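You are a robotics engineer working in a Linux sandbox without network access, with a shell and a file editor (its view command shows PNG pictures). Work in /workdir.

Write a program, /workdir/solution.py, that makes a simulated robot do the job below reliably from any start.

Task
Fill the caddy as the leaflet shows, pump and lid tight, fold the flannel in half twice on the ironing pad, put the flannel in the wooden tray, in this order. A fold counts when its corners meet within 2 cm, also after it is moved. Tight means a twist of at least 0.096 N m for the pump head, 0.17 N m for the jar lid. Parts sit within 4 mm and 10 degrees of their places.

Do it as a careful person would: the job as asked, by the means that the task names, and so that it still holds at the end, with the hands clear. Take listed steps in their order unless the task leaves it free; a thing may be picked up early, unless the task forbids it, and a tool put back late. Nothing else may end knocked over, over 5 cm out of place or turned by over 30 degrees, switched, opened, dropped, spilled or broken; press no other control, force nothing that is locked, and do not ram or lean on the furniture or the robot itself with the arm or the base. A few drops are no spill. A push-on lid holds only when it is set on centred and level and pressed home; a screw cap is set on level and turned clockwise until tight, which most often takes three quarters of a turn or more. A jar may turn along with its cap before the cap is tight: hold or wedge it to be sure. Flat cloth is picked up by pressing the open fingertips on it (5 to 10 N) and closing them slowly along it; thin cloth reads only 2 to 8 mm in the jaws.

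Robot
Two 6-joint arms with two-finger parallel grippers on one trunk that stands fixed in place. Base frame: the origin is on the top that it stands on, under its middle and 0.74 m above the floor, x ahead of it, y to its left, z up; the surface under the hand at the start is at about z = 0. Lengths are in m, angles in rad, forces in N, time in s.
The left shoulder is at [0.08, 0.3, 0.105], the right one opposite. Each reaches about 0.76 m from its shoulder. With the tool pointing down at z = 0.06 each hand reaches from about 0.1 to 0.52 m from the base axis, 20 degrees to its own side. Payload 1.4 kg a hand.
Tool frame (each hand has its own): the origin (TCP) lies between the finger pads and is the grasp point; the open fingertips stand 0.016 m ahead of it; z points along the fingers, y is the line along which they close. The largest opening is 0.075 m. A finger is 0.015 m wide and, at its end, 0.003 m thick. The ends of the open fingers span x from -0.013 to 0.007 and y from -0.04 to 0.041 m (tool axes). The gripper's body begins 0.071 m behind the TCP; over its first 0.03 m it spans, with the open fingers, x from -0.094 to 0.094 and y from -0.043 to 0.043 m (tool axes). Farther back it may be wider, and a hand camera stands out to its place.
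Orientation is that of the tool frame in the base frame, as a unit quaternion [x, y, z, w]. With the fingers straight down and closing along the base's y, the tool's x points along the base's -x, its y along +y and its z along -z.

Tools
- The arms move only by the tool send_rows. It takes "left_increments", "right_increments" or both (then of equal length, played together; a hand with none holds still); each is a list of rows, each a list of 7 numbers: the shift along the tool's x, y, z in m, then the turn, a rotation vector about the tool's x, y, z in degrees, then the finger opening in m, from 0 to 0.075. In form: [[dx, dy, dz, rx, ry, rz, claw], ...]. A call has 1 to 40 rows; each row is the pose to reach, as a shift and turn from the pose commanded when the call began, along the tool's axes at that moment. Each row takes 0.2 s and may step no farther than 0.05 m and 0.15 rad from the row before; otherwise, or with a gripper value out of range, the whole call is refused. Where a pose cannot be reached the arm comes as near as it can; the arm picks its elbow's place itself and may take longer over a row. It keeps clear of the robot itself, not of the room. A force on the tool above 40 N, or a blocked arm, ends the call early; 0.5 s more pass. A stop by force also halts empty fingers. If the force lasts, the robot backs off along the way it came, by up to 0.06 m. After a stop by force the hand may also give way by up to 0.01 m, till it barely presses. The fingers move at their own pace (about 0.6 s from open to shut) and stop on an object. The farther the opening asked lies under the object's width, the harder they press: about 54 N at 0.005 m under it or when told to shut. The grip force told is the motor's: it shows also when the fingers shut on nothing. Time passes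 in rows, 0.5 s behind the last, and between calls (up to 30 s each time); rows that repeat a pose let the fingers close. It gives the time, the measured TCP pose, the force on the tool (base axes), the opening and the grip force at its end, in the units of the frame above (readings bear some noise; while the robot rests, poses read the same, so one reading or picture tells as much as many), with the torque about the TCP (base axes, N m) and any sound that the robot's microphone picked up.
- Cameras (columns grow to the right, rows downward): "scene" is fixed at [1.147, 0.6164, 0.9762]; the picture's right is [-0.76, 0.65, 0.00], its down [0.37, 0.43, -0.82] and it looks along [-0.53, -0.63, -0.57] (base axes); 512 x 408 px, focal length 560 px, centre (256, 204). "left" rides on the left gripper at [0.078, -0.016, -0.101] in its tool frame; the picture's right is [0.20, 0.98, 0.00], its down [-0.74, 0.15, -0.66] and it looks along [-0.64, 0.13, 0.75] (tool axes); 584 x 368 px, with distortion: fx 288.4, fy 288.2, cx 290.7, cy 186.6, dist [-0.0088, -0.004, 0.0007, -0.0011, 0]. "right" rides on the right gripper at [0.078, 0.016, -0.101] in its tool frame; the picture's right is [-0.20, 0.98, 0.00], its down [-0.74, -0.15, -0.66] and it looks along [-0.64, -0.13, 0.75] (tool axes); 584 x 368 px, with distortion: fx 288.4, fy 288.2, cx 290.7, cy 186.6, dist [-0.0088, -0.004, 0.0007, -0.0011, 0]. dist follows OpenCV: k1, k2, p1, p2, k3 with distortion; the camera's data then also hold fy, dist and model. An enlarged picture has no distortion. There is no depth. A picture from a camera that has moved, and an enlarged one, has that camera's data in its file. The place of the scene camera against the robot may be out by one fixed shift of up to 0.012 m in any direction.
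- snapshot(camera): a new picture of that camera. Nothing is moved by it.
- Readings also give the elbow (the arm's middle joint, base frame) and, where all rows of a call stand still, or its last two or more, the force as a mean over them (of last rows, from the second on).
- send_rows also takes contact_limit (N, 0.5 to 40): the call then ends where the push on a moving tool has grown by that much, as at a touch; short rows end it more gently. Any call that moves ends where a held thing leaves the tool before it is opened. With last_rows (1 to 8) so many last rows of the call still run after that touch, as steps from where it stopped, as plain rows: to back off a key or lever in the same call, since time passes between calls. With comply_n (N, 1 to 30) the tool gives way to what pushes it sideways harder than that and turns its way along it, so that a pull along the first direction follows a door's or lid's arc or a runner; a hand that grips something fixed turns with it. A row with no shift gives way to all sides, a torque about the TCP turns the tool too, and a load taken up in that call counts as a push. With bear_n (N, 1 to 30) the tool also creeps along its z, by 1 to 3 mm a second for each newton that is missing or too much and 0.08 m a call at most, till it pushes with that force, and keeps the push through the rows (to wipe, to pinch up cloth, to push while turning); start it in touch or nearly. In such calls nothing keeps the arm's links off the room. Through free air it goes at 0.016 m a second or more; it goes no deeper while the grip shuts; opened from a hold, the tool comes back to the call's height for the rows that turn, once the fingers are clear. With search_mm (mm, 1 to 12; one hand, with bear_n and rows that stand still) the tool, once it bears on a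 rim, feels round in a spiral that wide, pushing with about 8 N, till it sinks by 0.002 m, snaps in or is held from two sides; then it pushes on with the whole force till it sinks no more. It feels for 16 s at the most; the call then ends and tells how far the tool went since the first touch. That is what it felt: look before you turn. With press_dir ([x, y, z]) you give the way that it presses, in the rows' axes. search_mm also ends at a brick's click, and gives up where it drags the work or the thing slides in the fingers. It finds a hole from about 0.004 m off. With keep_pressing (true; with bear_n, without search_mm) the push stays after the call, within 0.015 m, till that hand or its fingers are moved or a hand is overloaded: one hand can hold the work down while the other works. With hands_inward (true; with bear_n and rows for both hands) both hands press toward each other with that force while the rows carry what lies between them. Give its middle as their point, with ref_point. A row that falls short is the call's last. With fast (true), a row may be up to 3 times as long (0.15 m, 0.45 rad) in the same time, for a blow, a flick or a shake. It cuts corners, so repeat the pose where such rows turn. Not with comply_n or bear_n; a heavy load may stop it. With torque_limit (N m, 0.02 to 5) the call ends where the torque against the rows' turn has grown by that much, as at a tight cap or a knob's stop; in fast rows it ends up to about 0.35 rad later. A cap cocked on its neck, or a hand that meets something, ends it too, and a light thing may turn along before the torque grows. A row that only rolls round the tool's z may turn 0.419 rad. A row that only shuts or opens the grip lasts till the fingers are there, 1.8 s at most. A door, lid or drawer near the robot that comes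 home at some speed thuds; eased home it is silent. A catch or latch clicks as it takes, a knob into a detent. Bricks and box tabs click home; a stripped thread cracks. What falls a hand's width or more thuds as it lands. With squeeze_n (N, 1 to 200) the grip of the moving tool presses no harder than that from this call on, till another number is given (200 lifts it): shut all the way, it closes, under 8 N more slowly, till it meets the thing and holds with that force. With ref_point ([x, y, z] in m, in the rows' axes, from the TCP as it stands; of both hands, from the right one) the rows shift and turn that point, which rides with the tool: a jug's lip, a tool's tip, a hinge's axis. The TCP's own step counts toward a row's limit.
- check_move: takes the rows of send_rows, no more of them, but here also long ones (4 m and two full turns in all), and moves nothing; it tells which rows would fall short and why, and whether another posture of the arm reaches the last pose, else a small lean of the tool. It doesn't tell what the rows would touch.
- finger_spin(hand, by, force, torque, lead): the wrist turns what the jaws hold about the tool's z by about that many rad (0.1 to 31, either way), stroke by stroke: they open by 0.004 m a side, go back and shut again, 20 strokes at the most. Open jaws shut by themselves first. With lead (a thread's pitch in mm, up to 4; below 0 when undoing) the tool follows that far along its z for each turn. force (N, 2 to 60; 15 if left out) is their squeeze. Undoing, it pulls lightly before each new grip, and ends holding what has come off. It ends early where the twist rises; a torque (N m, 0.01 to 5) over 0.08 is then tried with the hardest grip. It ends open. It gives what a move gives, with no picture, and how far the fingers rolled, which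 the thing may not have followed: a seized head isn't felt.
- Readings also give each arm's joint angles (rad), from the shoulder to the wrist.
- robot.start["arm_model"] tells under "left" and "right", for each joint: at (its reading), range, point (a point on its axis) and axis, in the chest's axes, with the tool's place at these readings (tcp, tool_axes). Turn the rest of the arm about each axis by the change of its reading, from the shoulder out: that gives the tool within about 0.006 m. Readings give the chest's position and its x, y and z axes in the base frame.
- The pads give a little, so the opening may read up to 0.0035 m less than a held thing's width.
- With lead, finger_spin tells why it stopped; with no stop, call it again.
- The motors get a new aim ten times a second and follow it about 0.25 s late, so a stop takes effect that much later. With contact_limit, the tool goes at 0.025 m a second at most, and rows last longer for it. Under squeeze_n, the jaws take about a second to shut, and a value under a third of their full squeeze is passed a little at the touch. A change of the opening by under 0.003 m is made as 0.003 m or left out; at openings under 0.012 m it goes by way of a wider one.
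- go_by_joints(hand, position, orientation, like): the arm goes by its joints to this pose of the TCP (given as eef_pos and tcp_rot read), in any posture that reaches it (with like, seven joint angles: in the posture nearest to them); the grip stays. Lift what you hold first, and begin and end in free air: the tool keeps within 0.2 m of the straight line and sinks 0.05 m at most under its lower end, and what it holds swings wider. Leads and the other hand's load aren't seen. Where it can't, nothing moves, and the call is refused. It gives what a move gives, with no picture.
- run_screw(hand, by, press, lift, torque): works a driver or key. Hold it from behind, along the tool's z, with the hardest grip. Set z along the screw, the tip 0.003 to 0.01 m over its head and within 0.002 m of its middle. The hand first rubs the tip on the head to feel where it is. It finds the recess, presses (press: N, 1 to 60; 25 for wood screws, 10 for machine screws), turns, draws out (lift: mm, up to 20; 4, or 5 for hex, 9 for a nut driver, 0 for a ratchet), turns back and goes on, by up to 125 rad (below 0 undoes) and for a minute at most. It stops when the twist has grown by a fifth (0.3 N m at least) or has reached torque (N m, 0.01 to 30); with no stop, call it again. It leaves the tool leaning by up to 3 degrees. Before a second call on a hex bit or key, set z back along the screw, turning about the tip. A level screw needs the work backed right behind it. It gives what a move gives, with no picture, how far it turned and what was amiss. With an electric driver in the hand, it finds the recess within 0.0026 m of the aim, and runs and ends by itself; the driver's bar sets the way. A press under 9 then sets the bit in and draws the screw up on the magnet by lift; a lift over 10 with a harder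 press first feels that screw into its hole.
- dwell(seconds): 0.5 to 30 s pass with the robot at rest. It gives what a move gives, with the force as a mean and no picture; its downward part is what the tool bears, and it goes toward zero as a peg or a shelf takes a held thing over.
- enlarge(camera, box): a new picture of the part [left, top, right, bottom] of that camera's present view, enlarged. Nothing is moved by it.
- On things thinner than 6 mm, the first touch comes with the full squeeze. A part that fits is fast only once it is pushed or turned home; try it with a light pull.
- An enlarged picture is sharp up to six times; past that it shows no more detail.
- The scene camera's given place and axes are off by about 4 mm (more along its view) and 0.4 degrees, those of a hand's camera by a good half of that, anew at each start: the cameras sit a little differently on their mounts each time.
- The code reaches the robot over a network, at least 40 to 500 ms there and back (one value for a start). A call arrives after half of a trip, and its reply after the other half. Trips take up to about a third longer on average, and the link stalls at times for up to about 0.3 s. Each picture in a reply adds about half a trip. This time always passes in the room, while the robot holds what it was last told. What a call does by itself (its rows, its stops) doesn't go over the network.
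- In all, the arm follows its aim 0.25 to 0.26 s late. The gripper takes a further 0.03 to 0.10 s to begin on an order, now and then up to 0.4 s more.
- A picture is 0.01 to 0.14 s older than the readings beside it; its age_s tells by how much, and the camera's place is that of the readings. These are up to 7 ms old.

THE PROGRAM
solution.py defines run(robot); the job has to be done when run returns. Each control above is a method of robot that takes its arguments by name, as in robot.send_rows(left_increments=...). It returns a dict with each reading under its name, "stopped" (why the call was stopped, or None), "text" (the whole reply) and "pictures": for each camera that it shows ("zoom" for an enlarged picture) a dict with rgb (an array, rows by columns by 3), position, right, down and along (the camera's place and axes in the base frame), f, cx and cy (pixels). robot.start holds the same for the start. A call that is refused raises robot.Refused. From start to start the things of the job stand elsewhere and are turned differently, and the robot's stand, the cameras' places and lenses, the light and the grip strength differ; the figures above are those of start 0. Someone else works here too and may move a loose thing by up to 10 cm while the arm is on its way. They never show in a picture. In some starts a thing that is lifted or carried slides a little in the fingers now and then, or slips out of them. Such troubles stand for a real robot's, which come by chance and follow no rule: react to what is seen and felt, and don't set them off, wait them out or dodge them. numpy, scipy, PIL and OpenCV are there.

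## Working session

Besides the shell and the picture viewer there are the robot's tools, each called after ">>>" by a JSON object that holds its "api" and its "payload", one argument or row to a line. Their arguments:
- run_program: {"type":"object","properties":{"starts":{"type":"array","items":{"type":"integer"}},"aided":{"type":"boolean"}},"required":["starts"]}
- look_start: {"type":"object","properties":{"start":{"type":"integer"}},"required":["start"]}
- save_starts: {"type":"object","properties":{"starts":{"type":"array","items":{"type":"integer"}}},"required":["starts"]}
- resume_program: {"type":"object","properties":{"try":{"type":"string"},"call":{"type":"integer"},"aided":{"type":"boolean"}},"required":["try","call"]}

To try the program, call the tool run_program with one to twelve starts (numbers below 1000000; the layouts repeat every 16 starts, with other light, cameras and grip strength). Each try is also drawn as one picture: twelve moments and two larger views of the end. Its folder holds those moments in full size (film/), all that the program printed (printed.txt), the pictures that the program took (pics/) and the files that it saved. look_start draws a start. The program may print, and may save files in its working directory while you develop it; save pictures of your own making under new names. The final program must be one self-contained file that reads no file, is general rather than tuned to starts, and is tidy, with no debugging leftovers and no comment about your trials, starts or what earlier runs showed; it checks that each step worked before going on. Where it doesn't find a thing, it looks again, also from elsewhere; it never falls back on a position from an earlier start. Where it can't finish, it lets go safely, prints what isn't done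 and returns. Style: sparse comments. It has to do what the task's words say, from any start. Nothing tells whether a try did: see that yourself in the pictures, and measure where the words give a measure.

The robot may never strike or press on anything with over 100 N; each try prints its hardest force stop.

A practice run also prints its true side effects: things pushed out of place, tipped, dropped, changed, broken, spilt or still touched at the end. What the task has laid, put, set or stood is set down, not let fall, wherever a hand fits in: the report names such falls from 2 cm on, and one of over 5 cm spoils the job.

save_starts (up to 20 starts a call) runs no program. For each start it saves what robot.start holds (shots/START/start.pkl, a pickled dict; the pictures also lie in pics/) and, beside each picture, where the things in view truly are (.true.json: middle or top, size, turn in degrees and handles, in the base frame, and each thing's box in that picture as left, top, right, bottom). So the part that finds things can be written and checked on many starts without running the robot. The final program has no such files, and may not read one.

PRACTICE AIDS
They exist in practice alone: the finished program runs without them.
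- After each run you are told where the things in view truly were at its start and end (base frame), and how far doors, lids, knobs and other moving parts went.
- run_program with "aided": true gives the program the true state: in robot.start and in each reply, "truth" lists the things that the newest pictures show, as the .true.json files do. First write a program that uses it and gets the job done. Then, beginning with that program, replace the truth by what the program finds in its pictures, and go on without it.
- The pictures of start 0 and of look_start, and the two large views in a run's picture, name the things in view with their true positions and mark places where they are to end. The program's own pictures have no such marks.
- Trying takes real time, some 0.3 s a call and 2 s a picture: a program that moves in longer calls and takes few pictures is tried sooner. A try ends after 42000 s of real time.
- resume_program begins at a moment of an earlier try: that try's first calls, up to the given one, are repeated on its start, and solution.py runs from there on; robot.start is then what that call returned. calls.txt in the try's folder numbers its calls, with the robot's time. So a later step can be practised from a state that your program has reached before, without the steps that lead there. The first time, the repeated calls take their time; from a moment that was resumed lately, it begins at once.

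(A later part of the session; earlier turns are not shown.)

```bash
cd /workdir; cat src/p1_geo.py src/p2_shapes.py src/p3_view.py
```

```text
"""Fill the guest caddy, fold the flannel twice and lay it in the wooden tray.

Edge models of the things are fitted to the scene and hand pictures in one filter, which also
learns how far the arms' readings are off. Every move is planned against that map.
"""
from collections import namedtuple
from functools import cached_property

import cv2
import numpy as np
from numpy.linalg import inv, norm
from scipy.sparse.csgraph import dijkstra
from scipy.spatial import ConvexHull
from scipy.spatial.transform import Rotation

MM = 1e-3
DEG = np.pi / 180
X, Y, Z = np.eye(3)
RANDOM = np.random.default_rng(0)


class Trouble(Exception):
    """A step did not work out."""


# ---------------------------------------------------------------- poses

def unit(v):
    return v / np.maximum(norm(v, axis=-1, keepdims=True), 1e-12)


def wrap(angle, period=2 * np.pi):
    return (angle + period / 2) % period - period / 2


def small(twist):
    """Pose from a shift and a rotation vector."""
    twist = np.asarray(twist, float)
    rows = twist.reshape(-1, 6)
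    T = np.tile(np.eye(4), (len(rows), 1, 1))
    T[:, :3, :3] = Rotation.from_rotvec(rows[:, 3:]).as_matrix()
    T[:, :3, 3] = rows[:, :3]
    return T.reshape(*twist.shape[:-1], 4, 4)


def shift(p):
    p = np.asarray(p, float)
    T = np.tile(np.eye(4), (*p.shape[:-1], 1, 1))
    T[..., :3, 3] = p
    return T


def turn(axis, angle):
    return small(np.multiply.outer(angle, np.r_[0, 0, 0, axis]))


def frame(rotation, p):
    T = shift(p)
    T[:3, :3] = rotation.as_matrix()
    return T


def between(A, B):
    """The twist, in A's axes, that takes A to B."""
    D = inv(A) @ B
    turned = Rotation.from_matrix(D[..., :3, :3].reshape(-1, 3, 3)).as_rotvec()
    return np.concatenate([D[..., :3, 3], turned.reshape(*D.shape[:-2], 3)], -1)


def carry(T, points):
    return points @ np.swapaxes(T[..., :3, :3], -1, -2) + T[..., None, :3, 3]


def adjoint(T):
    R = T[:3, :3]
    return np.block([[R, np.cross(T[:3, 3], R.T).T], [np.zeros((3, 3)), R]])


def place_of(T):
    return T[..., :3, 3]


def yaw_of(T):
    return np.arctan2(T[..., 1, 0] - T[..., 0, 1], T[..., 0, 0] + T[..., 1, 1])


def tilt_of(T):
    return np.arccos(np.clip(T[..., 2, 2], -1, 1))


def upright(T):
    return shift(place_of(T)) @ turn(Z, yaw_of(T))


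def raised(T, height):
    return shift(np.multiply.outer(height, Z)) @ T


def aimed(yaw, pitch):
    """Fingers down, then swung out by pitch toward the bearing yaw."""
    return turn(Z, yaw) @ turn(Y, np.pi - np.asarray(pitch))


def spread(shift_sd, turn_sd):
    return np.diag(np.r_[np.broadcast_to(shift_sd, 3) * MM, np.broadcast_to(turn_sd, 3) * DEG] ** 2)


# ---------------------------------------------------------------- shapes (mm)
# An edge point is a place, a tangent and the radius by which the edge is rounded.

def line(a, b, radius=0, step=2.5):
    a, b = np.array(a, float), np.array(b, float)
    n = int(np.clip(norm(b - a) / step, 3, 50))
    t = (np.arange(n)[:, None] + 0.5) / n
    return np.c_[a + (b - a) * t, np.tile(unit(b - a), (n, 1)), np.full(n, radius)]


def loop(corners, radius=0):
    return np.vstack([line(corners[i - 1], corners[i], radius) for i in range(len(corners))])


def rect(x, y0, y1, z, radius=0):
    return loop([(-x, y0, z), (x, y0, z), (x, y1, z), (-x, y1, z)], radius)


def square(half, z, cut, radius=0):
    sides = [line((half, cut - half, z), (half, half - cut, z), radius, 6)]
    for _ in range(3):
        sides.append(sides[-1][:, [1, 0, 2, 4, 3, 5, 6]] * [-1, 1, 1, -1, 1, 1, 1])
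    return np.vstack(sides)


def ring(r, z, y=0, radius=0):
    a = np.linspace(0, 2 * np.pi, max(16, int(r * 2.5)), endpoint=False)
    c, s, one = np.cos(a), np.sin(a), np.ones_like(a)
    return np.c_[r * c, y + r * s, z * one, -s, c, 0 * one, radius * one]


def wall(r, z0, z1):
    return line((0, 0, z0), (0, 0, z1), r)


def posts(x, y, z0, z1, radius=0):
    return np.vstack([line((a, b, z0), (a, b, z1), radius) for a in (-x, x) for b in (-y, y)])


def cylinder(r, z0, z1, y=0, radius=0):
    def distance(P):
        a = np.hypot(P[..., 0], P[..., 1] - y) - r + radius
        b = abs(P[..., 2] - (z0 + z1) / 2) - (z1 - z0) / 2 + radius
        return np.hypot(np.maximum(a, 0), np.maximum(b, 0)) + np.minimum(np.maximum(a, b), 0) - radius
    return distance


def box(x, y0, y1, z0, z1, radius=0, ahead=0):
    middle = np.array([ahead, (y0 + y1) / 2, (z0 + z1) / 2])
    half = np.array([x, (y1 - y0) / 2, (z1 - z0) / 2]) - radius

    def distance(P):
        q = abs(P - middle) - half
        return norm(np.maximum(q, 0), axis=-1) + np.minimum(q.max(-1), 0) - radius
    return distance


def convex(corners):
    faces = ConvexHull(corners).equations
    return lambda P: (P @ faces[:, :3].T + faces[:, 3]).max(-1)


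class Shape:
    """A thing's solid, its edges, its colour and the turn after which it looks the same."""

    def __init__(self, edges, solids=(), holes=(), colour=(0, 0, 0), patches=None, period=0, rough=0.2):
        self.solids, self.holes, self.period, self.rough = solids, holes, period * DEG, rough * MM
        edges = np.vstack(edges)
        edges = np.vstack([edges, edges[edges[:, 6] > 0] * [1, 1, 1, 1, 1, 1, -1]])
        self.points, self.tangents, self.radii = edges[:, :3] * MM, edges[:, 3:6], edges[:, 6] * MM
        self.middle = (self.points.min(0) + self.points.max(0)) / 2
        self.size = (norm(self.points - self.middle, axis=1) + abs(self.radii)).max() + 2 * MM
        self.colour = np.log(np.array(colour) + 40.0)
        patches = self.middle + 0.6 * (self.points - self.middle) if patches is None else patches[:, :3] * MM
        self.patches = patches[np.linspace(0, len(patches) - 1, 18).astype(int)]
        self.facings = {}

    @cached_property
    def skin(self):
        eyes = 9 * np.vstack([turn(Z, np.arange(6) * np.pi / 6)[:, 0, :3] + 0.01 * Z, Z + 0.01 * X])
        P = self.outline(eyes).reshape(-1, 3) / MM
        P = P[np.unique(np.round(P / 4), axis=0, return_index=True)[1]]
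        P = skin(P[ConvexHull(P, qhull_options='QJ').vertices], 10)
        return P[np.unique(np.round(P / (6 * MM)), axis=0, return_index=True)[1]]

    def distance(self, P, hollow=True):
        d = np.min([solid(P / MM) for solid in self.solids], 0)
        for hole in self.holes if hollow else ():
            d = np.maximum(d, -hole(P / MM))
        return d * MM

    def outline(self, eye, index=slice(None)):
        """The edge points as seen from eye: rounded edges show where the sight line grazes them."""
        P, T, r = self.points[index], self.tangents[index], self.radii[index, None]
        sight = eye[..., None, :] - P
        sight = sight - T * (sight * T).sum(-1, keepdims=True)
        k = np.minimum(abs(r) / np.maximum(norm(sight, axis=-1, keepdims=True), 1e-6), 1)
        sight = unit(sight)
        return P + r * np.sqrt(1 - k * k) * np.cross(T, sight) + abs(r) * k * sight

    def hides(self, P, eye):
        hidden = np.zeros(len(P), bool)
        if not self.solids:
            return hidden
        sight = unit(eye - P)
        along = ((self.middle - P) * sight).sum(1)
        chord = self.size ** 2 - ((self.middle - P) ** 2).sum(1) + along ** 2
        live = np.flatnonzero((chord > 0) & (along > -self.size))
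        t = np.maximum(along[live] - np.sqrt(chord[live]), 0.5 * MM)
        end = along[live] + np.sqrt(chord[live])
        while len(live):
            d = self.distance(P[live] + sight[live] * t[:, None]) + 0.3 * MM
            hidden[live[d < 0]] = True
            t = t + np.maximum(d, 0.8 * MM)
            on = (d >= 0) & (t < end)
            live, t, end = live[on], t[on], end[on]
        return hidden

    def facing(self, eyes):
        """For each eye, roughly which edge points the thing itself doesn't hide."""
        sight = unit(eyes - self.middle)
        bins = np.round(np.c_[np.arctan2(sight[:, 1], sight[:, 0]), np.arcsin(sight[:, 2])] / 0.3).astype(int)
        keys, which = np.unique(bins @ [1, 100], return_index=True, return_inverse=True)[1:]
        for a, e in bins[keys].tolist():
            if (a, e) not in self.facings:
                eye = self.middle + (turn(Z, 0.3 * a) @ turn(Y, -0.3 * e))[:3, 0]
                self.facings[a, e] = ~self.hides(self.outline(eye), eye)
        return np.array([self.facings[a, e] for a, e in bins[keys].tolist()])[which]


WELLS = (-102, -36, 30)
SLATS = np.linspace(-34.5, 26.5, 6)
BOARD = [(94, -210, 2), (94, 210, 2), (-64, 210, 265), (-64, -210, 265)]
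SHAPES = {
    'caddy': Shape(
        [rect(48, -138, 66, 18), rect(48, -138, 138, 0.3), line((-48, 66, 13), (-48, 138, 13)),
         line((48, 66, 13), (48, 138, 13)), line((-48, 138, 13), (48, 138, 13)), rect(40.5, 73, 130.5, 13),
         rect(40.5, 73, 130.5, 6)] + [ring(26.1, z, y) for y in WELLS for z in (18, 6)],
        [box(48, -138, 66, 0, 18), box(48, 0, 138, 0, 13)],
        [cylinder(26.1, 6, 30, y) for y in WELLS] + [box(40.5, 73, 130.5, 6, 30)],
        (207, 171, 106), rect(37, -130, 125, 14), 360),
    'bottle': Shape(
        [wall(25, 3, 69), ring(23, 2, radius=2), ring(9, 69, radius=16), wall(11.5, 86, 97),
         ring(11.5, 86), ring(11.5, 98), ring(8, 98)],
        [cylinder(25, 0, 50, radius=2), cylinder(25, 20, 85, radius=16), cylinder(11.5, 60, 98)],
        [cylinder(8, 10, 110)], (66, 110, 84)),
    'jar': Shape(
        [wall(25, 3, 31), ring(23, 2, radius=2), ring(25, 32), wall(23.3, 33, 41), ring(23.3, 42), ring(20.5, 42)],
        [cylinder(25, 0, 32, radius=1), cylinder(23.3, 10, 42)], [cylinder(20.5, 40, 50)], (230, 225, 210)),
    'lid': Shape(
        [wall(26, 1, 13), ring(26, 0), ring(24.5, 12.5, radius=1.5), ring(25.2, 14)],
        [cylinder(26, 0, 14, radius=1)], [cylinder(23.6, -5, 11)], (58, 56, 55)),
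    'holder': Shape(
        [wall(25, 3, 26), ring(23, 2, radius=2), ring(25, 27), ring(22.3, 33), ring(20, 33), ring(20, 26)],
        [cylinder(25, 0, 27, radius=1), cylinder(22.3, 10, 33)], [cylinder(20, 26, 50)], (178, 104, 74)),
    'tealight': Shape(
        [wall(19, 1, 13), ring(19, 0), ring(18.3, 13)], [cylinder(19, 0, 13)], [], (205, 79, 70), ring(11, 13)),
    'shade': Shape(
        [wall(25.5, 1, 54), ring(25.5, 0), ring(25.5, 55), ring(23.3, 55)],
        [cylinder(25.5, 0, 55)], [cylinder(23.3, -5, 60)], (145, 117, 78), np.vstack([ring(23, 12), ring(23, 40)])),
    'dish': Shape(
        [rect(27.5, -39.5, 39.5, 16), rect(27.5, -39.5, 39.5, 0), posts(27.5, 39.5, 1, 15),
         rect(23.5, -35.5, 35.5, 16), rect(23.5, -35.5, 35.5, 10.5)],
        [box(27.5, -39.5, 39.5, 0, 16)], [box(23.5, -35.5, 35.5, 10.5, 30)], (100, 98, 96), period=180),
    'rest': Shape(
        [rect(22.5, y, y + 8, 16) for y in SLATS] + [posts(22.5, 34.5, 1, 15)]
        + [line((x, -34.5, 0), (x, 34.5, 0)) for x in (-22.5, 22.5)],
        [box(22.5, -34.5, 34.5, 0, 11)] + [box(22.5, y, y + 8, 5, 16) for y in SLATS], [], (105, 68, 48), period=180),
    'soap': Shape(
        [rect(15, -26.5, 26.5, 6, 6), rect(15, -26.5, 26.5, 15, 6), posts(15, 26.5, 6, 15, 6)],
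        [box(21, -32.5, 32.5, 0, 21, 6)], [], (248, 235, 160), period=180),
    'block': Shape(
        [rect(26, -26, 26, 54), rect(26, -26, 26, 0), posts(26, 26, 1, 53)],
        [box(26, -26, 26, 0, 54)], [cylinder(4.5, 5, 60)], (140, 103, 61), rect(17, -17, 17, 25), 90),
    'pump': Shape(
        [wall(15.3, 1, 15), ring(15.3, 0), ring(14.6, 17), wall(3.8, 18, 30), wall(9, 30, 39), ring(9, 40),
         ring(9, 30), wall(2.5, -47, -1), line((10, 0, 35.5), (28, 0, 35.5), 3.2, 1)],
        [cylinder(15.3, 0, 17), cylinder(3.8, 0, 35), cylinder(2.5, -47, 0), cylinder(9, 30, 40),
         box(14.3, -3.2, 3.2, 32.3, 38.7, 2.9, 14.3)], [cylinder(12, -1, 12)], (115, 108, 102), wall(1, 3, 38), 360),
    'pad': Shape(
        [square(165, 0.3, 10), square(165, 7, 10), square(161, 19, 10, 3)],
        [box(165, -165, 165, 0, 7), box(164, -164, 164, 0, 22, 3)], [], (211, 201, 185), square(154, 22, 0), 90, 0.8),
    'tray': Shape(
        [square(107, 0.3, 14), square(107, 29, 14), square(101.5, 29.5, 14)],
        [box(107, -107, 107, 0, 29.5)], [box(101.5, -101.5, 101.5, 5, 50)], (151, 102, 58), square(80, 8, 0), 90, 0.8),
    'leaflet': Shape(
        [loop(BOARD)], [convex(BOARD + [(-96, -210, 0), (-96, 210, 0)])], [], (223, 215, 204),
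        loop([(90, -202, 9), (90, 202, 9), (-60, 202, 258), (-60, -202, 258)]), 360, 3),
}

# The hand, in its tool frame; a finger is given from its inner face outward.
FINGER_EDGES = Shape([line((4.4, 0.3, 16.2), (5.15, 2.7, 16), step=0.6),
                      line((5.15, 2.7, 16), (5.35, 7.5, -11.5)), line((5.35, 7.5, -11.5), (5.5, 23.6, -50.2)),
                      line((-6.2, 0.1, 15.2), (-24.75, 0.45, -5.5)), line((-24.75, 0.45, -5.5), (-50, 2.4, -33.3))])
FINGER = [
    [(5, 0, 16), (5, 3, 16), (-7, 0, 16), (-7, 3, 16), (6, 0, -11), (6, 7.5, -11), (-30, 0, -11), (-30, 7, -11)],
    [(6, 0, -11), (6, 7.5, -11), (-30, 0, -11), (-30, 7, -11), (6, 0, -50), (6, 24, -50), (-68, 2, -51),
     (-68, 22, -51)],
    [(x, y, z) for x, inner in ((7, 0), (-70, 2), (-94, 8)) for y in (inner, 25) for z in (-53, -80)]]
PALM = [(x, y, z) for x in (7, -94) for y in (-43, 43) for z in (-70, -101)]


def drum(a, b, r):
    a, b = np.array(a, float), np.array(b, float)
    u = unit(np.cross(b - a, X if abs(unit(b - a)[0]) < 0.9 else Y))
    angles = np.arange(8)[:, None] * np.pi / 4
    rim = 1.04 * r * (np.cos(angles) * u + np.sin(angles) * np.cross(unit(b - a), u))
    return np.vstack([a + rim, b + rim])


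def hand_pieces(side):
    lens = [(x, 16 * side + y, z) for x, z in ((68, -111), (86, -92), (104, -111), (86, -131)) for y in (-15, 15)]
    return [PALM, lens, drum((-44, 0, -90), (-44, 0, -200), 32), drum((-20, 8 * side, -120), (80, 16 * side, -120), 13)]


# The links, each with the joint whose frame it rides on.
LINKS = [(0, drum((0, 0, -105), (0, 0, 40), 50)), (1, drum((0, 0, 0), (0, 0, 290), 42)),
         (2, drum((30, 0, -10), (-80, 0, 20), 45)), (2, drum((-58, 0, 15), (3, 0, 285), 40)),
         (3, drum((0, 0, 0), (-70, 0, 74), 35)), (3, drum((-100, 0, 74), (0, 0, 74), 33))]


def skin(corners, step):
    """Points spread over the surface of a convex piece."""
    corners = np.array(corners, float)
    points = []
    for face in corners[ConvexHull(corners).simplices]:
        n = int(np.ceil(2 * norm(face - np.roll(face, 1, 0), axis=1).max() / step))
        points += [np.array([i, j, n - i - j]) @ face / n for i in range(n + 1) for j in range(n + 1 - i)]
    points = np.array(points)
    first = np.unique(np.round(points / step), axis=0, return_index=True)[1]
    return np.vstack([corners, points[first]]) * MM


# ---------------------------------------------------------------- pictures

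def lens_pose(picture):
    axes = np.c_[picture['right'], picture['down'], picture['along']]
    return frame(Rotation.from_matrix(axes), picture['position'])


class View:
    """One picture; its pose T is set by the map."""

    def __init__(self, picture, camera):
        self.camera, self.rgb, self.T = camera, picture['rgb'], lens_pose(picture)
        self.f = np.array([picture['f'], picture.get('fy', picture['f'])])
        self.centre = np.array([picture['cx'], picture['cy']]) - 0.5
        self.dist = np.array(picture.get('dist', np.zeros(5)), float)
        self.image = cv2.GaussianBlur(np.log(self.rgb.astype(np.float32) + 40), (0, 0), 0.7)
        self.size = np.array(self.rgb.shape[1::-1])
        self.mask = np.zeros(self.rgb.shape[:2], bool)
        self.ridges = {}

    def pixels(self, P):
        """Pixels of points in the camera's own frame."""
        x = P[..., :2] / np.maximum(P[..., 2:], 1e-3)
        if self.dist.any():
            k1, k2, p1, p2 = self.dist[:4]
            u, v = x[..., :1], x[..., 1:]
            r = np.minimum(u * u + v * v, 3)
            skew = np.concatenate([2 * p1 * u * v + p2 * (r + 2 * u * u), p1 * (r + 2 * v * v) + 2 * p2 * u * v], -1)
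            x = x * (1 + k1 * r + k2 * r * r) + skew * (r < 3)
        return x * self.f + self.centre

    def project(self, P):
        return self.pixels(carry(inv(self.T), P))

    def shows(self, uv, masked=True):
        inside = ((uv > 3) & (uv < self.size - 4)).all(-1)
        return inside & ~self.look_up(self.mask, uv) if masked else inside

    def look_up(self, layer, uv):
        u, v = np.moveaxis(np.clip(np.round(uv), 0, self.size - 1).astype(int), -1, 0)
        return layer[v, u]

    def cover(self, pieces, margin):
        """The pixels that convex pieces, grown by a margin, take up."""
        covered = np.zeros(self.mask.shape, np.uint8)
        for corners in pieces:
            P = carry(inv(self.T), corners)
            if P[:, 2].min() > 0.02:
                hull = cv2.convexHull(np.round(self.pixels(P)).astype(np.int32))
                cv2.fillConvexPoly(covered, hull, 1)
                cv2.polylines(covered, [hull], True, 1, max(1, int(3 + 2 * margin * self.f[0] / P[:, 2].max())))
        return covered > 0

    def find_edges(self, uv, normal, span):
        """Offset along each normal to the likeliest edge within span pixels, and its strength."""
        offsets = np.arange(-2 * span - 2, 2 * span + 3) / 2
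        across = uv[:, None] + normal[:, None] * offsets[:, None]
        along = normal[:, None, ::-1] * [1.2, -1.2]
        profile = sum(cv2.remap(self.image, (across + k * along).astype(np.float32), None, cv2.INTER_LINEAR,
                                borderMode=cv2.BORDER_REPLICATE) for k in (-1, 0, 1)) / 3
        slope = norm(profile[:, 2:] - profile[:, :-2], axis=-1)
        left, middle, right, offsets = slope[:, :-2], slope[:, 1:-1], slope[:, 2:], offsets[2:-2]
        merit = (middle >= left) * (middle > right) * np.sqrt(middle) * np.exp(-(offsets / span) ** 2)
        best = np.arange(len(uv)), merit.argmax(1)
        a, b, c = left[best], middle[best], right[best]
        offset = offsets[best[1]] + np.clip(0.25 * (a - c) / np.minimum(a - 2 * b + c, -1e-6), -0.5, 0.5)
        return offset, (merit[best] > 0) * np.clip((b - 0.015) / 0.06, 0, 1)

    def ridge(self, blur):
        """Per pixel and direction: how much there is an edge near it that runs that way."""
        if blur not in self.ridges:
            gx, gy = (cv2.Sobel(self.image, -1, *order) / 8 for order in ((1, 0), (0, 1)))
            slopes = np.stack([norm(gy * np.cos(a) - gx * np.sin(a), axis=2) for a in np.arange(8) * np.pi / 8], -1)
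            sharp = np.clip(slopes - np.roll(slopes, 4, -1), 0, None).astype(np.float32)
            sharp = cv2.dilate(sharp / (sharp + 0.03), np.ones((2 * blur - 1,) * 2, np.uint8))
            self.ridges[blur] = cv2.GaussianBlur(sharp, (0, 0), 0.8 * blur)
        return self.ridges[blur]

    def likeness(self, colour, uv):
        gap = self.look_up(self.image, uv) - colour
        light = gap.mean(-1, keepdims=True)
        return np.exp(-0.5 * ((light[..., 0] / 0.35) ** 2 + (norm(gap - light, axis=-1) / 0.13) ** 2))

    def average(self, values, uv, weights):
        shown = weights * self.shows(uv)
        return (values * shown).sum(-1) / (0.6 * shown.sum(-1) + 0.4 * weights.sum(-1) + 1e-9)

    def colour_evidence(self, shape, T):
        """Whether the shape's colour shows at each of the poses T (in the camera's frame), and not all round it."""
        uv = self.pixels(carry(T, shape.patches))
        angles = np.arange(10) * np.pi / 5
        halo = self.pixels(carry(T, shape.middle[None]) + 1.1 * shape.size * np.c_[np.cos(angles), np.sin(angles), 0 * angles])
        inside = self.average(2 * self.likeness(shape.colour, uv) - 0.6, uv, np.ones(uv.shape[:-1]))
        return inside - 0.7 * (self.shows(halo) * self.likeness(shape.colour, halo)).mean(-1)

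    def edge_evidence(self, shape, T, blur, index):
        eyes = place_of(inv(T))
        P, facing = shape.outline(eyes, index), shape.facing(eyes)[:, index]
        uv = self.pixels(carry(T, P))
        run = self.pixels(carry(T, P + shape.tangents[index] * MM)) - uv
        way = np.round(np.arctan2(run[..., 1], run[..., 0]) * 8 / np.pi).astype(int) % 8
        edge = np.take_along_axis(self.look_up(self.ridge(blur), uv), way[..., None], -1)[..., 0]
        return self.average(2 * edge - 0.6, uv, facing)


def anneal(rate, guesses, step, blurs=(4, 4, 3, 3, 2, 2, 1, 1, 1)):
    """Random search for the best guess, on ever sharper edges and in ever smaller steps."""
    for i, blur in enumerate(blurs):
        best = guesses[np.argsort(-rate(guesses, blur))[:int(8 + 90 * 0.55 ** i)]]
        guesses = np.vstack([best, step(best[np.arange(300) % len(best)], 0.7 ** i)])
    merit = rate(guesses, blurs[-1])
    return guesses[merit.argmax()], merit.max()
```

```bash
cd /workdir; cat src/p4_map.py src/p5_arm.py
```

```text
# ---------------------------------------------------------------- the map

ON_TABLE = spread((15, 15, 0.03), (0.02, 0.02, 6))
POST_RADIUS = 0.06
FAR = 0.03


class Map:
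    """Poses of things and cameras and the errors of the arms, with one covariance for all."""

    def __init__(self):
        self.value, self.slot, self.parent, self.arms = {}, {}, {}, {}
        self.cov = np.zeros((0, 0))
        self.things = []

    def set(self, name, value, cov, parent=None):
        if name not in self.slot:
            self.slot[name] = slice(len(self.cov), len(self.cov) + 6)
            self.cov = np.pad(self.cov, (0, 6))
        at = self.slot[name]
        self.cov[at, :] = self.cov[:, at] = 0
        self.cov[at, at] = cov
        self.value[name], self.parent[name] = value, parent
        if name in SHAPES and name not in self.things:
            self.things.append(name)

    def put(self, name, T, cov, parent=None):
        self.set(name, inv(self[parent]) @ T if parent else T, cov, parent)

    def loosen(self, name, cov):
        self.cov[self.slot[name], self.slot[name]] += cov

    def state(self):
        return dict(self.value), self.cov.copy()

    def restore(self, state):
        self.value, self.cov = dict(state[0]), state[1].copy()

    def locate(self, name):
        """The pose in the room, and how it moves with the unknowns."""
        if name is None:
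            return np.eye(4), np.zeros((6, len(self.cov)))
        if name in self.arms:
            return self.arms[name].locate()
        T, J = self.locate(self.parent[name])
        T = T @ self.value[name]
        J[:, self.slot[name]] += adjoint(T)
        return T, J

    def __getitem__(self, name):
        return self.locate(name)[0]

    def doubt(self, name):
        """Covariance of a pose in its own axes."""
        T, J = self.locate(name)
        J = adjoint(inv(T)) @ J
        return J @ self.cov @ J.T

    def distance(self, P, allow):
        """How far the points are from the table, the robot's post and the things, up to FAR, plus their allowances."""
        flat = P.reshape(-1, 3)
        d = np.minimum(np.minimum(flat[:, 2], np.hypot(flat[:, 0], flat[:, 1]) - POST_RADIUS), FAR)
        layers = {}
        for name in self.things:
            if allow.get(name, 0) < 1 and self.parent[name] not in self.arms:
                T, shape = self[name], SHAPES[name]
                corners = carry(T, shape.points)
                low, high = corners.min(0) - FAR - abs(shape.radii).max(), corners.max(0) + FAR + abs(shape.radii).max()
                layer = int(high[2] / 0.05) + 1
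                if layer not in layers:
                    index = np.flatnonzero(flat[:, 2] < 0.05 * layer)
                    layers[layer] = index, flat[index, 0], flat[index, 1]
                index, x, y = layers[layer]
                near = index[(x > low[0]) & (x < high[0]) & (y > low[1]) & (y < high[1])]
                d[near] = np.minimum(d[near], shape.distance(carry(inv(T), flat[near]), name == 'tray') + allow.get(name, 0))
        return d.reshape(P.shape[:-1])

    def aim(self, view):
        view.T = self[view.camera]
        view.mask[:] = False
        for arm in self.arms.values():
            if view.camera == arm.lens:
                view.mask |= view.cover(arm.pieces(own=True), 1.5 * MM + 2 * self.cov[self.slot[arm.lens]][2].max() ** 0.5)
            else:
                view.mask |= view.cover(arm.pieces(), 2 * MM + 0.8 * np.trace(self.doubt(arm.name)[:3, :3]) ** 0.5)

    def in_sight(self, view):
        """Per thing, the edge points that nothing hides."""
        poses = {name: self[name] for name in self.things}
        eye, seen = place_of(view.T), {}
        for name, T in poses.items():
            P = carry(T, SHAPES[name].outline(place_of(inv(T) @ view.T)))
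            index = np.flatnonzero(view.shows(view.project(P)))
            for other, To in poses.items():
                if len(index):
                    back = inv(To)
                    index = index[~SHAPES[other].hides(carry(back, P[index]), carry(back, eye[None])[0])]
            if len(index) >= 6:
                seen[name] = index
        return seen

    def models(self, view):
        for name, index in view.seen.items():
            yield (name, SHAPES[name], index) + self.locate(name)
        for arm in self.arms.values():
            if view.camera == arm.lens and not arm.gripping and arm.width > 0.045:
                J = arm.locate()[1]
                for T in arm.fingers(self[arm.name], arm.width):
                    yield 'fingers', FINGER_EDGES, slice(None), T, J

    def fit(self, views, delta=None):
        """Iterated Kalman update on the edges in the views; notes in each how well the things match."""
        prior, information = dict(self.value), inv(self.cov)
        delta = np.zeros(len(self.cov)) if delta is None else delta
        for step, width in enumerate((1, 1, 0.7, 0.5, 0.3, 0.15, 0, 0, None)):
            for name, value in prior.items():
                change = delta[self.slot[name]]
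                self.value[name] = value + change if value.ndim == 1 else value @ small(change)
            if width is None:
                break
            H, b = information.copy(), -information @ delta
            for view in views:
                if step in (0, 4):
                    self.aim(view)
                    view.seen = self.in_sight(view)
                view.T, lens = self.locate(view.camera)
                view.match = {}
                for name, shape, index, T, J in self.models(view):
                    P = carry(T, shape.outline(place_of(inv(T) @ view.T), index))
                    probes = np.stack([0 * P + X, 0 * P + Y, 0 * P + Z, shape.tangents[index] @ T[:3, :3].T])
                    uv = view.project(P)
                    slopes = (view.project(P + 1e-5 * probes) - uv) / 1e-5
                    normal = unit(slopes[3])[:, ::-1] * [-1, 1]
                    G = (slopes[:3] * normal).sum(-1).T
                    A, J = np.c_[G, np.cross(P, G)], J - lens
                    unsure = np.sqrt(((A @ (J @ self.cov @ J.T)) * A).sum(1).mean())
                    span = int(2.5 + width * min(2 + 2.5 * unsure, 7))
                    offset, strength = view.find_edges(uv, normal, span)
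                    noise = np.hypot(0.6, shape.rough * norm(G, axis=1))
                    weight = strength / (1 + (2.5 * offset / (noise * span)) ** 2) ** 1.5 / (2 * noise) ** 2
                    H += J.T @ ((A.T * weight) @ A) @ J
                    b += J.T @ (A.T @ (weight * offset))
                    view.match[name] = (abs(offset) < 1.5 * noise) * np.minimum(2 * strength, 1)
            delta = delta + np.linalg.solve(H, b)
        self.cov = inv(H)
        self.cov = (self.cov + self.cov.T) / 2
        for view in views:
            view.T = self[view.camera]

    def align(self, view):
        """A first guess for fit, when the camera's pose is too uncertain for it."""
        self.aim(view)
        T, J = self.locate(view.camera)
        J = adjoint(inv(T)) @ J
        cov = J @ self.cov @ J.T + spread(0.5, 0.1)
        sure = inv(cov)
        seen = {name: index[::max(2, len(index) // 60)] for name, index in self.in_sight(view).items()
                if self.parent[name] not in self.arms and name != 'leaflet'}
        if not seen:
            return None
        P = np.vstack([carry(inv(T) @ self[name], SHAPES[name].points[index]) for name, index in seen.items()])
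        flow = ((view.pixels(carry(small(1e-5 * np.eye(6)), P)) - view.pixels(P)) / 1e-5).reshape(6, -1)

        def rate(twists, blur):
            back, merit = inv(T @ small(twists)), -0.004 * (twists @ sure * twists).sum(1)
            for name, index in seen.items():
                at = back @ self[name]
                merit += len(index) / len(P) * (view.edge_evidence(SHAPES[name], at, blur, index)
                                                + 0.1 * blur * view.colour_evidence(SHAPES[name], at))
            return merit

        def step(twists, scale):
            stride = inv(4 * sure + flow @ flow.T / len(P) / (4 * scale) ** 2)
            return twists + RANDOM.multivariate_normal(np.zeros(6), stride, len(twists))

        guesses = RANDOM.multivariate_normal(np.zeros(6), 1.5 * cov, 2500)
        return self.cov @ J.T @ sure @ anneal(rate, guesses, step, (6, 5, 4, 3, 3, 2, 2, 1))[0]

    def overlap(self, name, T):
        """Whether the thing, at each of the poses, would be inside another one."""
        P, inside = carry(T, SHAPES[name].patches[::2]), np.zeros(len(T), bool)
        for other in self.things:
            To, shape = self[other], SHAPES[other]
            if name not in (other, self.parent[other]):
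                near = norm(place_of(T) - place_of(To), axis=1) < 1.5 * (shape.size + SHAPES[name].size)
                inside[near] |= (shape.distance(carry(inv(To), P[near]), False) < -MM).any(-1)
        return inside

    def search(self, name, views, guesses, scatter, index=None):
        """The pose near the guesses at which the views show the thing best, and its merit."""
        shape = SHAPES[name]
        index = slice(None, None, max(1, len(shape.points) // 100)) if index is None else index
        scatter = np.array(scatter) * ([1] * 5 + [shape.period > 0])

        for view in views:
            self.aim(view)
            view.mask |= view.cover([carry(self[other], SHAPES[other].outline(place_of(inv(self[other]) @ view.T)))
                                     for other in self.things if SHAPES[other].size < 0.1
                                     and other not in (name, self.parent.get(name)) and self.parent[other] != name], -MM)

        def colour(T, cap):
            return sum(np.minimum(view.colour_evidence(shape, inv(view.T) @ T), cap) for view in views)

        def rate(T, blur):
            edges = sum(view.edge_evidence(shape, inv(view.T) @ T, blur, index) for view in views)
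            return edges + colour(T, 0.12 * blur + 0.1) - 2 * (T[:, 2, 3] < MM) * self.overlap(name, T)

        def step(T, scale):
            twists = RANDOM.normal(size=(len(T), 6)) * scatter * scale * RANDOM.uniform(0.2, 1, (len(T), 1))
            twists[::7, 5] += (shape.period > 0) * (scale > 0.3) * RANDOM.integers(4, size=len(T[::7])) * np.pi / 2
            return T @ small(twists)

        guesses = guesses[np.argsort(-colour(guesses, 1))[:3000]]
        return anneal(rate, guesses[np.argsort(self.overlap(name, guesses), kind='stable')[:900]], step)

    def search_table(self, name, views, about, reach, swing=np.pi):
        """The same for a thing that stands on the table, within reach of a pose."""
        shape = SHAPES[name]
        twists = RANDOM.uniform(-1, 1, (15000, 6)) * [reach, reach, 0, 0, 0, swing * (shape.period > 0)]
        step = 5 * MM + 0.1 * shape.size
        about = shift(place_of(about) * [1, 1, 0]) @ turn(Z, yaw_of(about))
        return self.search(name, views, about @ small(twists), (step, step, 0, 0, 0, step / shape.size))


# ---------------------------------------------------------------- the arms

FINGER_SKIN = np.vstack([skin(piece, step) for piece, step in zip(FINGER, (4, 8, 16))])
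FINGER_SLACK = np.interp(FINGER_SKIN[:, 2], (-0.06, 0), (3 * MM, 0))
LINK_SKINS = [(joint, skin(piece, 28)) for joint, piece in LINKS[2:]]
TIP = np.array([-1, 0, 11]) * MM
OPEN = 0.075
MARGIN = 10 * MM


class Arm:
    """Kinematics with the learnt errors of the readings, and moves given as true tool poses."""

    AXES = (Z, Y, Y, Y, X, Z)

    def __init__(self, robot, name, world):
        self.robot, self.name, self.world, self.lens = robot, name, world, name + ' lens'
        self.claw, self.gripping, self.held, self.q = OPEN, False, None, None
        self.measure(robot.start['arm_model'][name], np.array(robot.start['chest position']))
        side = 1 if name == 'right' else -1
        self.body = [np.array(piece) * MM for piece in hand_pieces(side)]
        self.body_skin = np.vstack([skin(piece, 14) for piece in hand_pieces(side)])
        world.arms[name] = self
        world.set(name + ' base', turn(Y, -1.2 * DEG), spread((8, 6, 5), (0.4, 0.3, 0.4)))
        world.set(name + ' offsets', np.zeros(6), np.diag((np.array([0.8, 0.8, 1.8, 2.5, 2.5, 2.8]) * DEG) ** 2))
        world.set(name + ' sag', np.array([0, 0.07, 0, 0.5, 0.08, 0]) * DEG,
                  np.diag((np.array([0.01, 0.03, 0.1, 0.2, 0.15, 0.01]) * DEG) ** 2))
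        world.set(name + ' play', np.eye(4), spread(0.6, 0.12))
        self.take(robot.start)
        self.command = self.reading
        self.mount = inv(self.reading) @ lens_pose(robot.start['pictures'][name])
        world.set(self.lens, self.mount, spread((2, 2, 3), 0.2), name)

    def measure(self, model, chest):
        used = [0, 1, 3, 4, 5, 6]
        point, axis = np.array(model['point'])[used] + chest, np.array(model['axis'])[used]
        tool = frame(Rotation.from_matrix(np.array(model['tool_axes']).T), np.array(model['tcp']) + chest)
        self.foot = np.r_[point[0, :2], point[1, 2]]
        self.lengths = (norm(point[1] - self.foot), norm(point[2] - point[1]), norm(point[3] - point[2]),
                        norm(np.cross(point[4] - point[3], axis[4])))
        self.wrist = carry(inv(tool), point[4:5] + axis[4] * ((point[3] - point[4]) @ axis[4]))[0] * [1, 0, 1]
        q = self.solve(tool)
        sign = np.sign([F[:3, :3] @ a @ b for F, a, b in zip(self.frames(q), self.AXES, axis)])
        reach = np.array(model['range'])[used] - np.array(model['at'])[used, None]
        self.limits = np.sort(q[:, None] + sign[:, None] * reach)
        self.limits[2, 0] = 0.12

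    def frames(self, q):
        out, upper, fore, link = self.lengths
        steps = self.foot, out * X, upper * Z, fore * Z, link * Z, 0 * Z
        T, frames = np.eye(4), []
        for step, axis, angle in zip(steps, self.AXES, np.moveaxis(q, -1, 0)):
            T = T @ shift(step) @ turn(axis, angle)
            frames.append(T)
        return frames + [T @ shift(-self.wrist)]

    def solve(self, T):
        out, upper, fore, link = self.lengths
        W = place_of(T @ shift(self.wrist)) - self.foot
        bearing = np.arctan2(W[..., 1], W[..., 0])
        R = turn(Z, -bearing) @ T
        lean = np.arctan2(R[..., 0, 2], R[..., 2, 2]) % (2 * np.pi)
        r = np.hypot(W[..., 0], W[..., 1]) - out - link * np.sin(lean)
        h = W[..., 2] - link * np.cos(lean)
        elbow = np.arccos(np.clip((r * r + h * h - upper ** 2 - fore ** 2) / (2 * upper * fore), -1, 1))
        shoulder = np.arctan2(r, h) - np.arctan2(fore * np.sin(elbow), upper + fore * np.cos(elbow))
        return np.stack([bearing, shoulder, elbow, lean - shoulder - elbow, -np.arcsin(np.clip(R[..., 1, 2], -1, 1)),
                         np.arctan2(R[..., 1, 0], R[..., 1, 1])], -1)

    @staticmethod
    def load(q):
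        """Rough torque of the arm's weight at each joint."""
        a, b, c = np.moveaxis(np.cumsum(q[..., 1:4], -1), -1, 0)
        wrist = np.sin(c) * (1.1 + 0.55 * np.cos(q[..., 4]))
        elbow = wrist + 5.1 * np.sin(b)
        return np.stack([0 * a, elbow + 8.3 * np.sin(a), elbow, wrist, -0.55 * np.cos(c) * np.sin(q[..., 4]), 0 * a], -1)

    def bend(self, q):
        return self.world.value[self.name + ' offsets'] + self.world.value[self.name + ' sag'] * self.load(q)

    def true_frames(self, q):
        return [self.world.value[self.name + ' base'] @ F for F in self.frames(q + self.bend(q))]

    def locate(self):
        value, slot = self.world.value, self.world.slot
        frames = self.true_frames(self.q)
        T = frames[-1] @ value[self.name + ' play']
        screws = np.array([adjoint(F)[:, 3:] @ axis for F, axis in zip(frames, self.AXES)]).T
        J = np.zeros((6, len(self.world.cov)))
        for part, block in (('base', adjoint(value[self.name + ' base'])), ('offsets', screws),
                            ('sag', screws * self.load(self.q)), ('play', adjoint(T))):
            J[:, slot[self.name + ' ' + part]] = block
        return T, J

    @property
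    def pose(self):
        return self.locate()[0]

    def joints(self, T):
        """The joint readings that put the tool truly at T, and how far they keep from their limits."""
        value = self.world.value
        true = self.solve(inv(value[self.name + ' base']) @ T @ inv(value[self.name + ' play']))
        q = true - self.bend(true - self.bend(true))
        room = np.minimum(q - self.limits[:, 0], self.limits[:, 1] - q).min(-1)
        return q, np.minimum(room, true[..., 2] - self.limits[2, 0])

    @staticmethod
    def fingers(T, width):
        return [T @ np.diag([1, side, 1, 1]) @ shift(width / 2 * Y) for side in (1, -1)]

    def pieces(self, own=False):
        T = self.pose
        pieces = [carry(F, np.array(piece) * MM) for F in self.fingers(T, self.width) for piece in FINGER]
        if own:
            return pieces + [carry(T, self.body[0])]
        frames = self.true_frames(self.q)
        return pieces + [carry(T, piece) for piece in self.body] + [carry(frames[j], piece * MM) for j, piece in LINKS]

    def take(self, reply):
        self.reply = reply
        self.width = reply[self.name + '_gripper_width']
        self.read(frame(Rotation.from_quat(reply[self.name + '_tcp_rot']), reply[self.name + '_eef_pos']))

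    def read(self, reading):
        self.reading, q = reading, self.solve(reading)
        if self.q is not None:
            moved = np.minimum(abs(q - self.q).max() / 0.3, 1)
            self.world.loosen(self.name + ' play', moved * spread(0.5, 0.1))
        self.q = q

    def clearance(self, T, width, allow=None, load=None):
        """For each tool pose, the gap between the arm and all things; below zero where it can't reach."""
        poses = T.reshape(-1, 4, 4)
        q, room = self.joints(poses)
        gap, able = np.minimum(room, 0) - FAR, np.flatnonzero(room > 0.02)
        hand = [carry(F, FINGER_SKIN) for F in self.fingers(np.eye(4), width)] + [self.body_skin]
        slack = [FINGER_SLACK, FINGER_SLACK, np.full(len(self.body_skin), 4 * MM)]
        if load is not None:
            hand, slack = hand + [load], slack + [np.zeros(len(load))]
        slack = np.concatenate(slack + [np.full(len(points), 8 * MM) for _, points in LINK_SKINS])
        for first in range(0, len(able), 300):
            some = able[first:first + 300]
            frames = self.true_frames(q[some])
            P = [carry(poses[some], np.vstack(hand))] + [carry(frames[j], points) for j, points in LINK_SKINS]
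            gap[some] = (self.world.distance(np.concatenate(P, 1), allow or {}) - slack).min(1)
        return gap.reshape(T.shape[:-2])

    def sweep(self, a, b, shares):
        return self.true_frames(a + np.outer(shares, b - a))[-1] @ self.world.value[self.name + ' play']

    def route(self, goal):
        """A clear way to the goal: the shortest through a random road map, checked edge by edge."""
        load = carry(self.world.value[self.held], SHAPES[self.held].skin) if self.held else None
        width = self.width if self.gripping else max(self.width, self.claw)
        ends = np.array([self.pose, goal])
        marks = np.array([[0, 0, 0.016], [0.09, 0, -0.11], [-0.09, 0, -0.08]])
        least = np.clip(self.clearance(ends, width, load=load), -FAR, MARGIN) - MM

        def lacks(T):
            away = norm(carry(T, marks)[:, None] - carry(ends, marks), axis=-1).max(-1)
            need = np.minimum((least + 0.15 * away).min(1), MARGIN)
            free = self.clearance(T, width, load=load)
            return (np.where(free > -FAR, free, np.where(away.min(1) < 0.02, FAR, -1)) < need)

        def steps(a, b):
            T = carry(self.sweep(a, b, np.linspace(0, 1, 9)), marks)
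            return int(norm(np.diff(T, axis=0), axis=-1).max(1).sum() / (12 * MM)) + 2

        nodes, verdicts = np.array([self.q, self.joints(goal)[0]]), {}
        for count in (0, 60, 200, 500):
            share = RANDOM.uniform(-0.3, 1.3, (count, 1)).clip(0, 1)
            q = RANDOM.uniform(0.2, 1, (count, 1)) * RANDOM.normal(0, (0.2, 0.15, 0.2, 0.25, 0.15, 0.5), (count, 6))
            q[:, 1] -= RANDOM.uniform(0.1, 0.5, count)
            if not count:
                share, q = np.repeat([[0], [0.5], [1]], 4, 0), np.outer(np.tile([0.1, 0.2, 0.3, 0.42], 3), -np.eye(6)[1])
            q = np.clip(q + nodes[0] + share * (nodes[1] - nodes[0]), self.limits[:, 0] + 0.1, self.limits[:, 1] - 0.1)
            T = self.true_frames(q)[-1]
            level = tilt_of(T @ self.world.value[self.held]) < 30 * DEG if self.held else True
            nodes = np.vstack([nodes, q[level & ~lacks(T)]])
            cost = norm((nodes[:, None] - nodes) * [2, 2, 1.5, 1, 1, 0.7], axis=-1)
            cost = (cost + 0.15 * cost ** 2 + 0.25) * (1 - np.eye(len(nodes)))
            for (a, b), clear in verdicts.items():
                cost[a, b] = cost[b, a] = cost[a, b] * clear
            for _ in range(60):
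                length, before = dijkstra(cost, indices=1, return_predecessors=True)
                if np.isinf(length[0]):
                    break
                way = [0]
                while way[-1] != 1:
                    way.append(before[way[-1]])
                for a, b in zip(way, way[1:]):
                    if (a, b) not in verdicts:
                        shares = np.linspace(0, 1, steps(nodes[a], nodes[b]) + 1)[1:-1]
                        verdicts[a, b] = not lacks(self.sweep(nodes[a], nodes[b], shares)).any()
                    if not verdicts[a, b]:
                        cost[a, b] = cost[b, a] = 0
                        break
                else:
                    return np.vstack([paced(self.sweep(nodes[a], nodes[b], np.linspace(0, 1, 300)))
                                      for a, b in zip(way, way[1:])])
        raise Trouble('the %s hand finds no clear way' % self.name)

    def rows(self, path, trust=0.3):
        """Rows count from the last command; trust is how much of the present lag behind it is made up for."""
        self.command = self.command @ small(trust * between(self.command, self.reading))
        steps = between(self.command, self.frames(self.joints(np.array(path))[0])[-1])
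        return np.c_[steps[:, :3], steps[:, 3:] / DEG, np.full(len(steps), self.claw)].tolist()

    def moved(self, rows, reply):
        self.take(reply)
        self.command = self.command @ small(np.array(rows[-1][:6]) * ([1] * 3 + [DEG] * 3))
        lag = between(self.command, self.reading)
        if reply['stopped'] or norm(lag[:3]) > 7 * MM or norm(lag[3:]) > 2 * DEG:
            self.command = self.reading

    def send(self, rows, **options):
        self.moved(rows, self.robot.send_rows(**{self.name + '_increments': rows}, **options))
        if 'bear_n' in options:
            self.command = self.reading
        return not self.reply['stopped']

    def follow(self, path, trust=0.3, **options):
        """Sends the poses as rows; tells whether all of them ran."""
        return all(self.send(self.rows(path[i:i + 40], trust * (i == 0)), **options) for i in range(0, len(path), 40))

    def go(self, goal):
        if not self.follow(self.route(goal)):
            raise Trouble('the %s hand was stopped on its way: %s' % (self.name, self.reply['stopped']))

    def glide(self, goal, step=0.03, **options):
        return self.follow(paced(straight(self.pose, goal), step), **options)

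    def settle(self, goal, point=TIP, within=0.5 * MM, tries=6):
        """Creeps up on a pose against the joints' friction, till a point of the tool is there."""
        for _ in range(tries):
            miss = (carry(goal, point[None]) - carry(self.pose, point[None]))[0]
            if norm(miss * [1, 1, 0.5]) < within and norm(between(self.pose, goal)[3:]) < DEG:
                return
            self.glide(goal, trust=0.8)

    def jaws(self, claw, squeeze=None):
        self.claw, self.gripping = float(min(claw, OPEN)), squeeze is not None
        self.send([[0] * 6 + [self.claw]] * 2, **({'squeeze_n': squeeze} if squeeze else {}))


def straight(A, B):
    return A @ small(np.outer(np.linspace(0, 1, 200), between(A, B)))


def paced(poses, step=0.035, angle=0.115):
    """Rows out of a dense run of poses, easing in and out."""
    moves = between(poses[:-1], poses[1:])
    gone = np.r_[0, np.cumsum(np.maximum(norm(moves[:, :3], axis=1) / step, norm(moves[:, 3:], axis=1) / angle))]
    n = int(gone[-1]) + 1 + (gone[-1] > 0.3) + (gone[-1] > 1)
    pace = np.minimum(np.minimum(np.arange(1, n + 1), np.arange(n, 0, -1)) / 2, 1)
    index = np.searchsorted(gone, gone[-1] * np.cumsum(pace)[:-1] / pace.sum())
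    return poses[np.r_[index, -1]]
```

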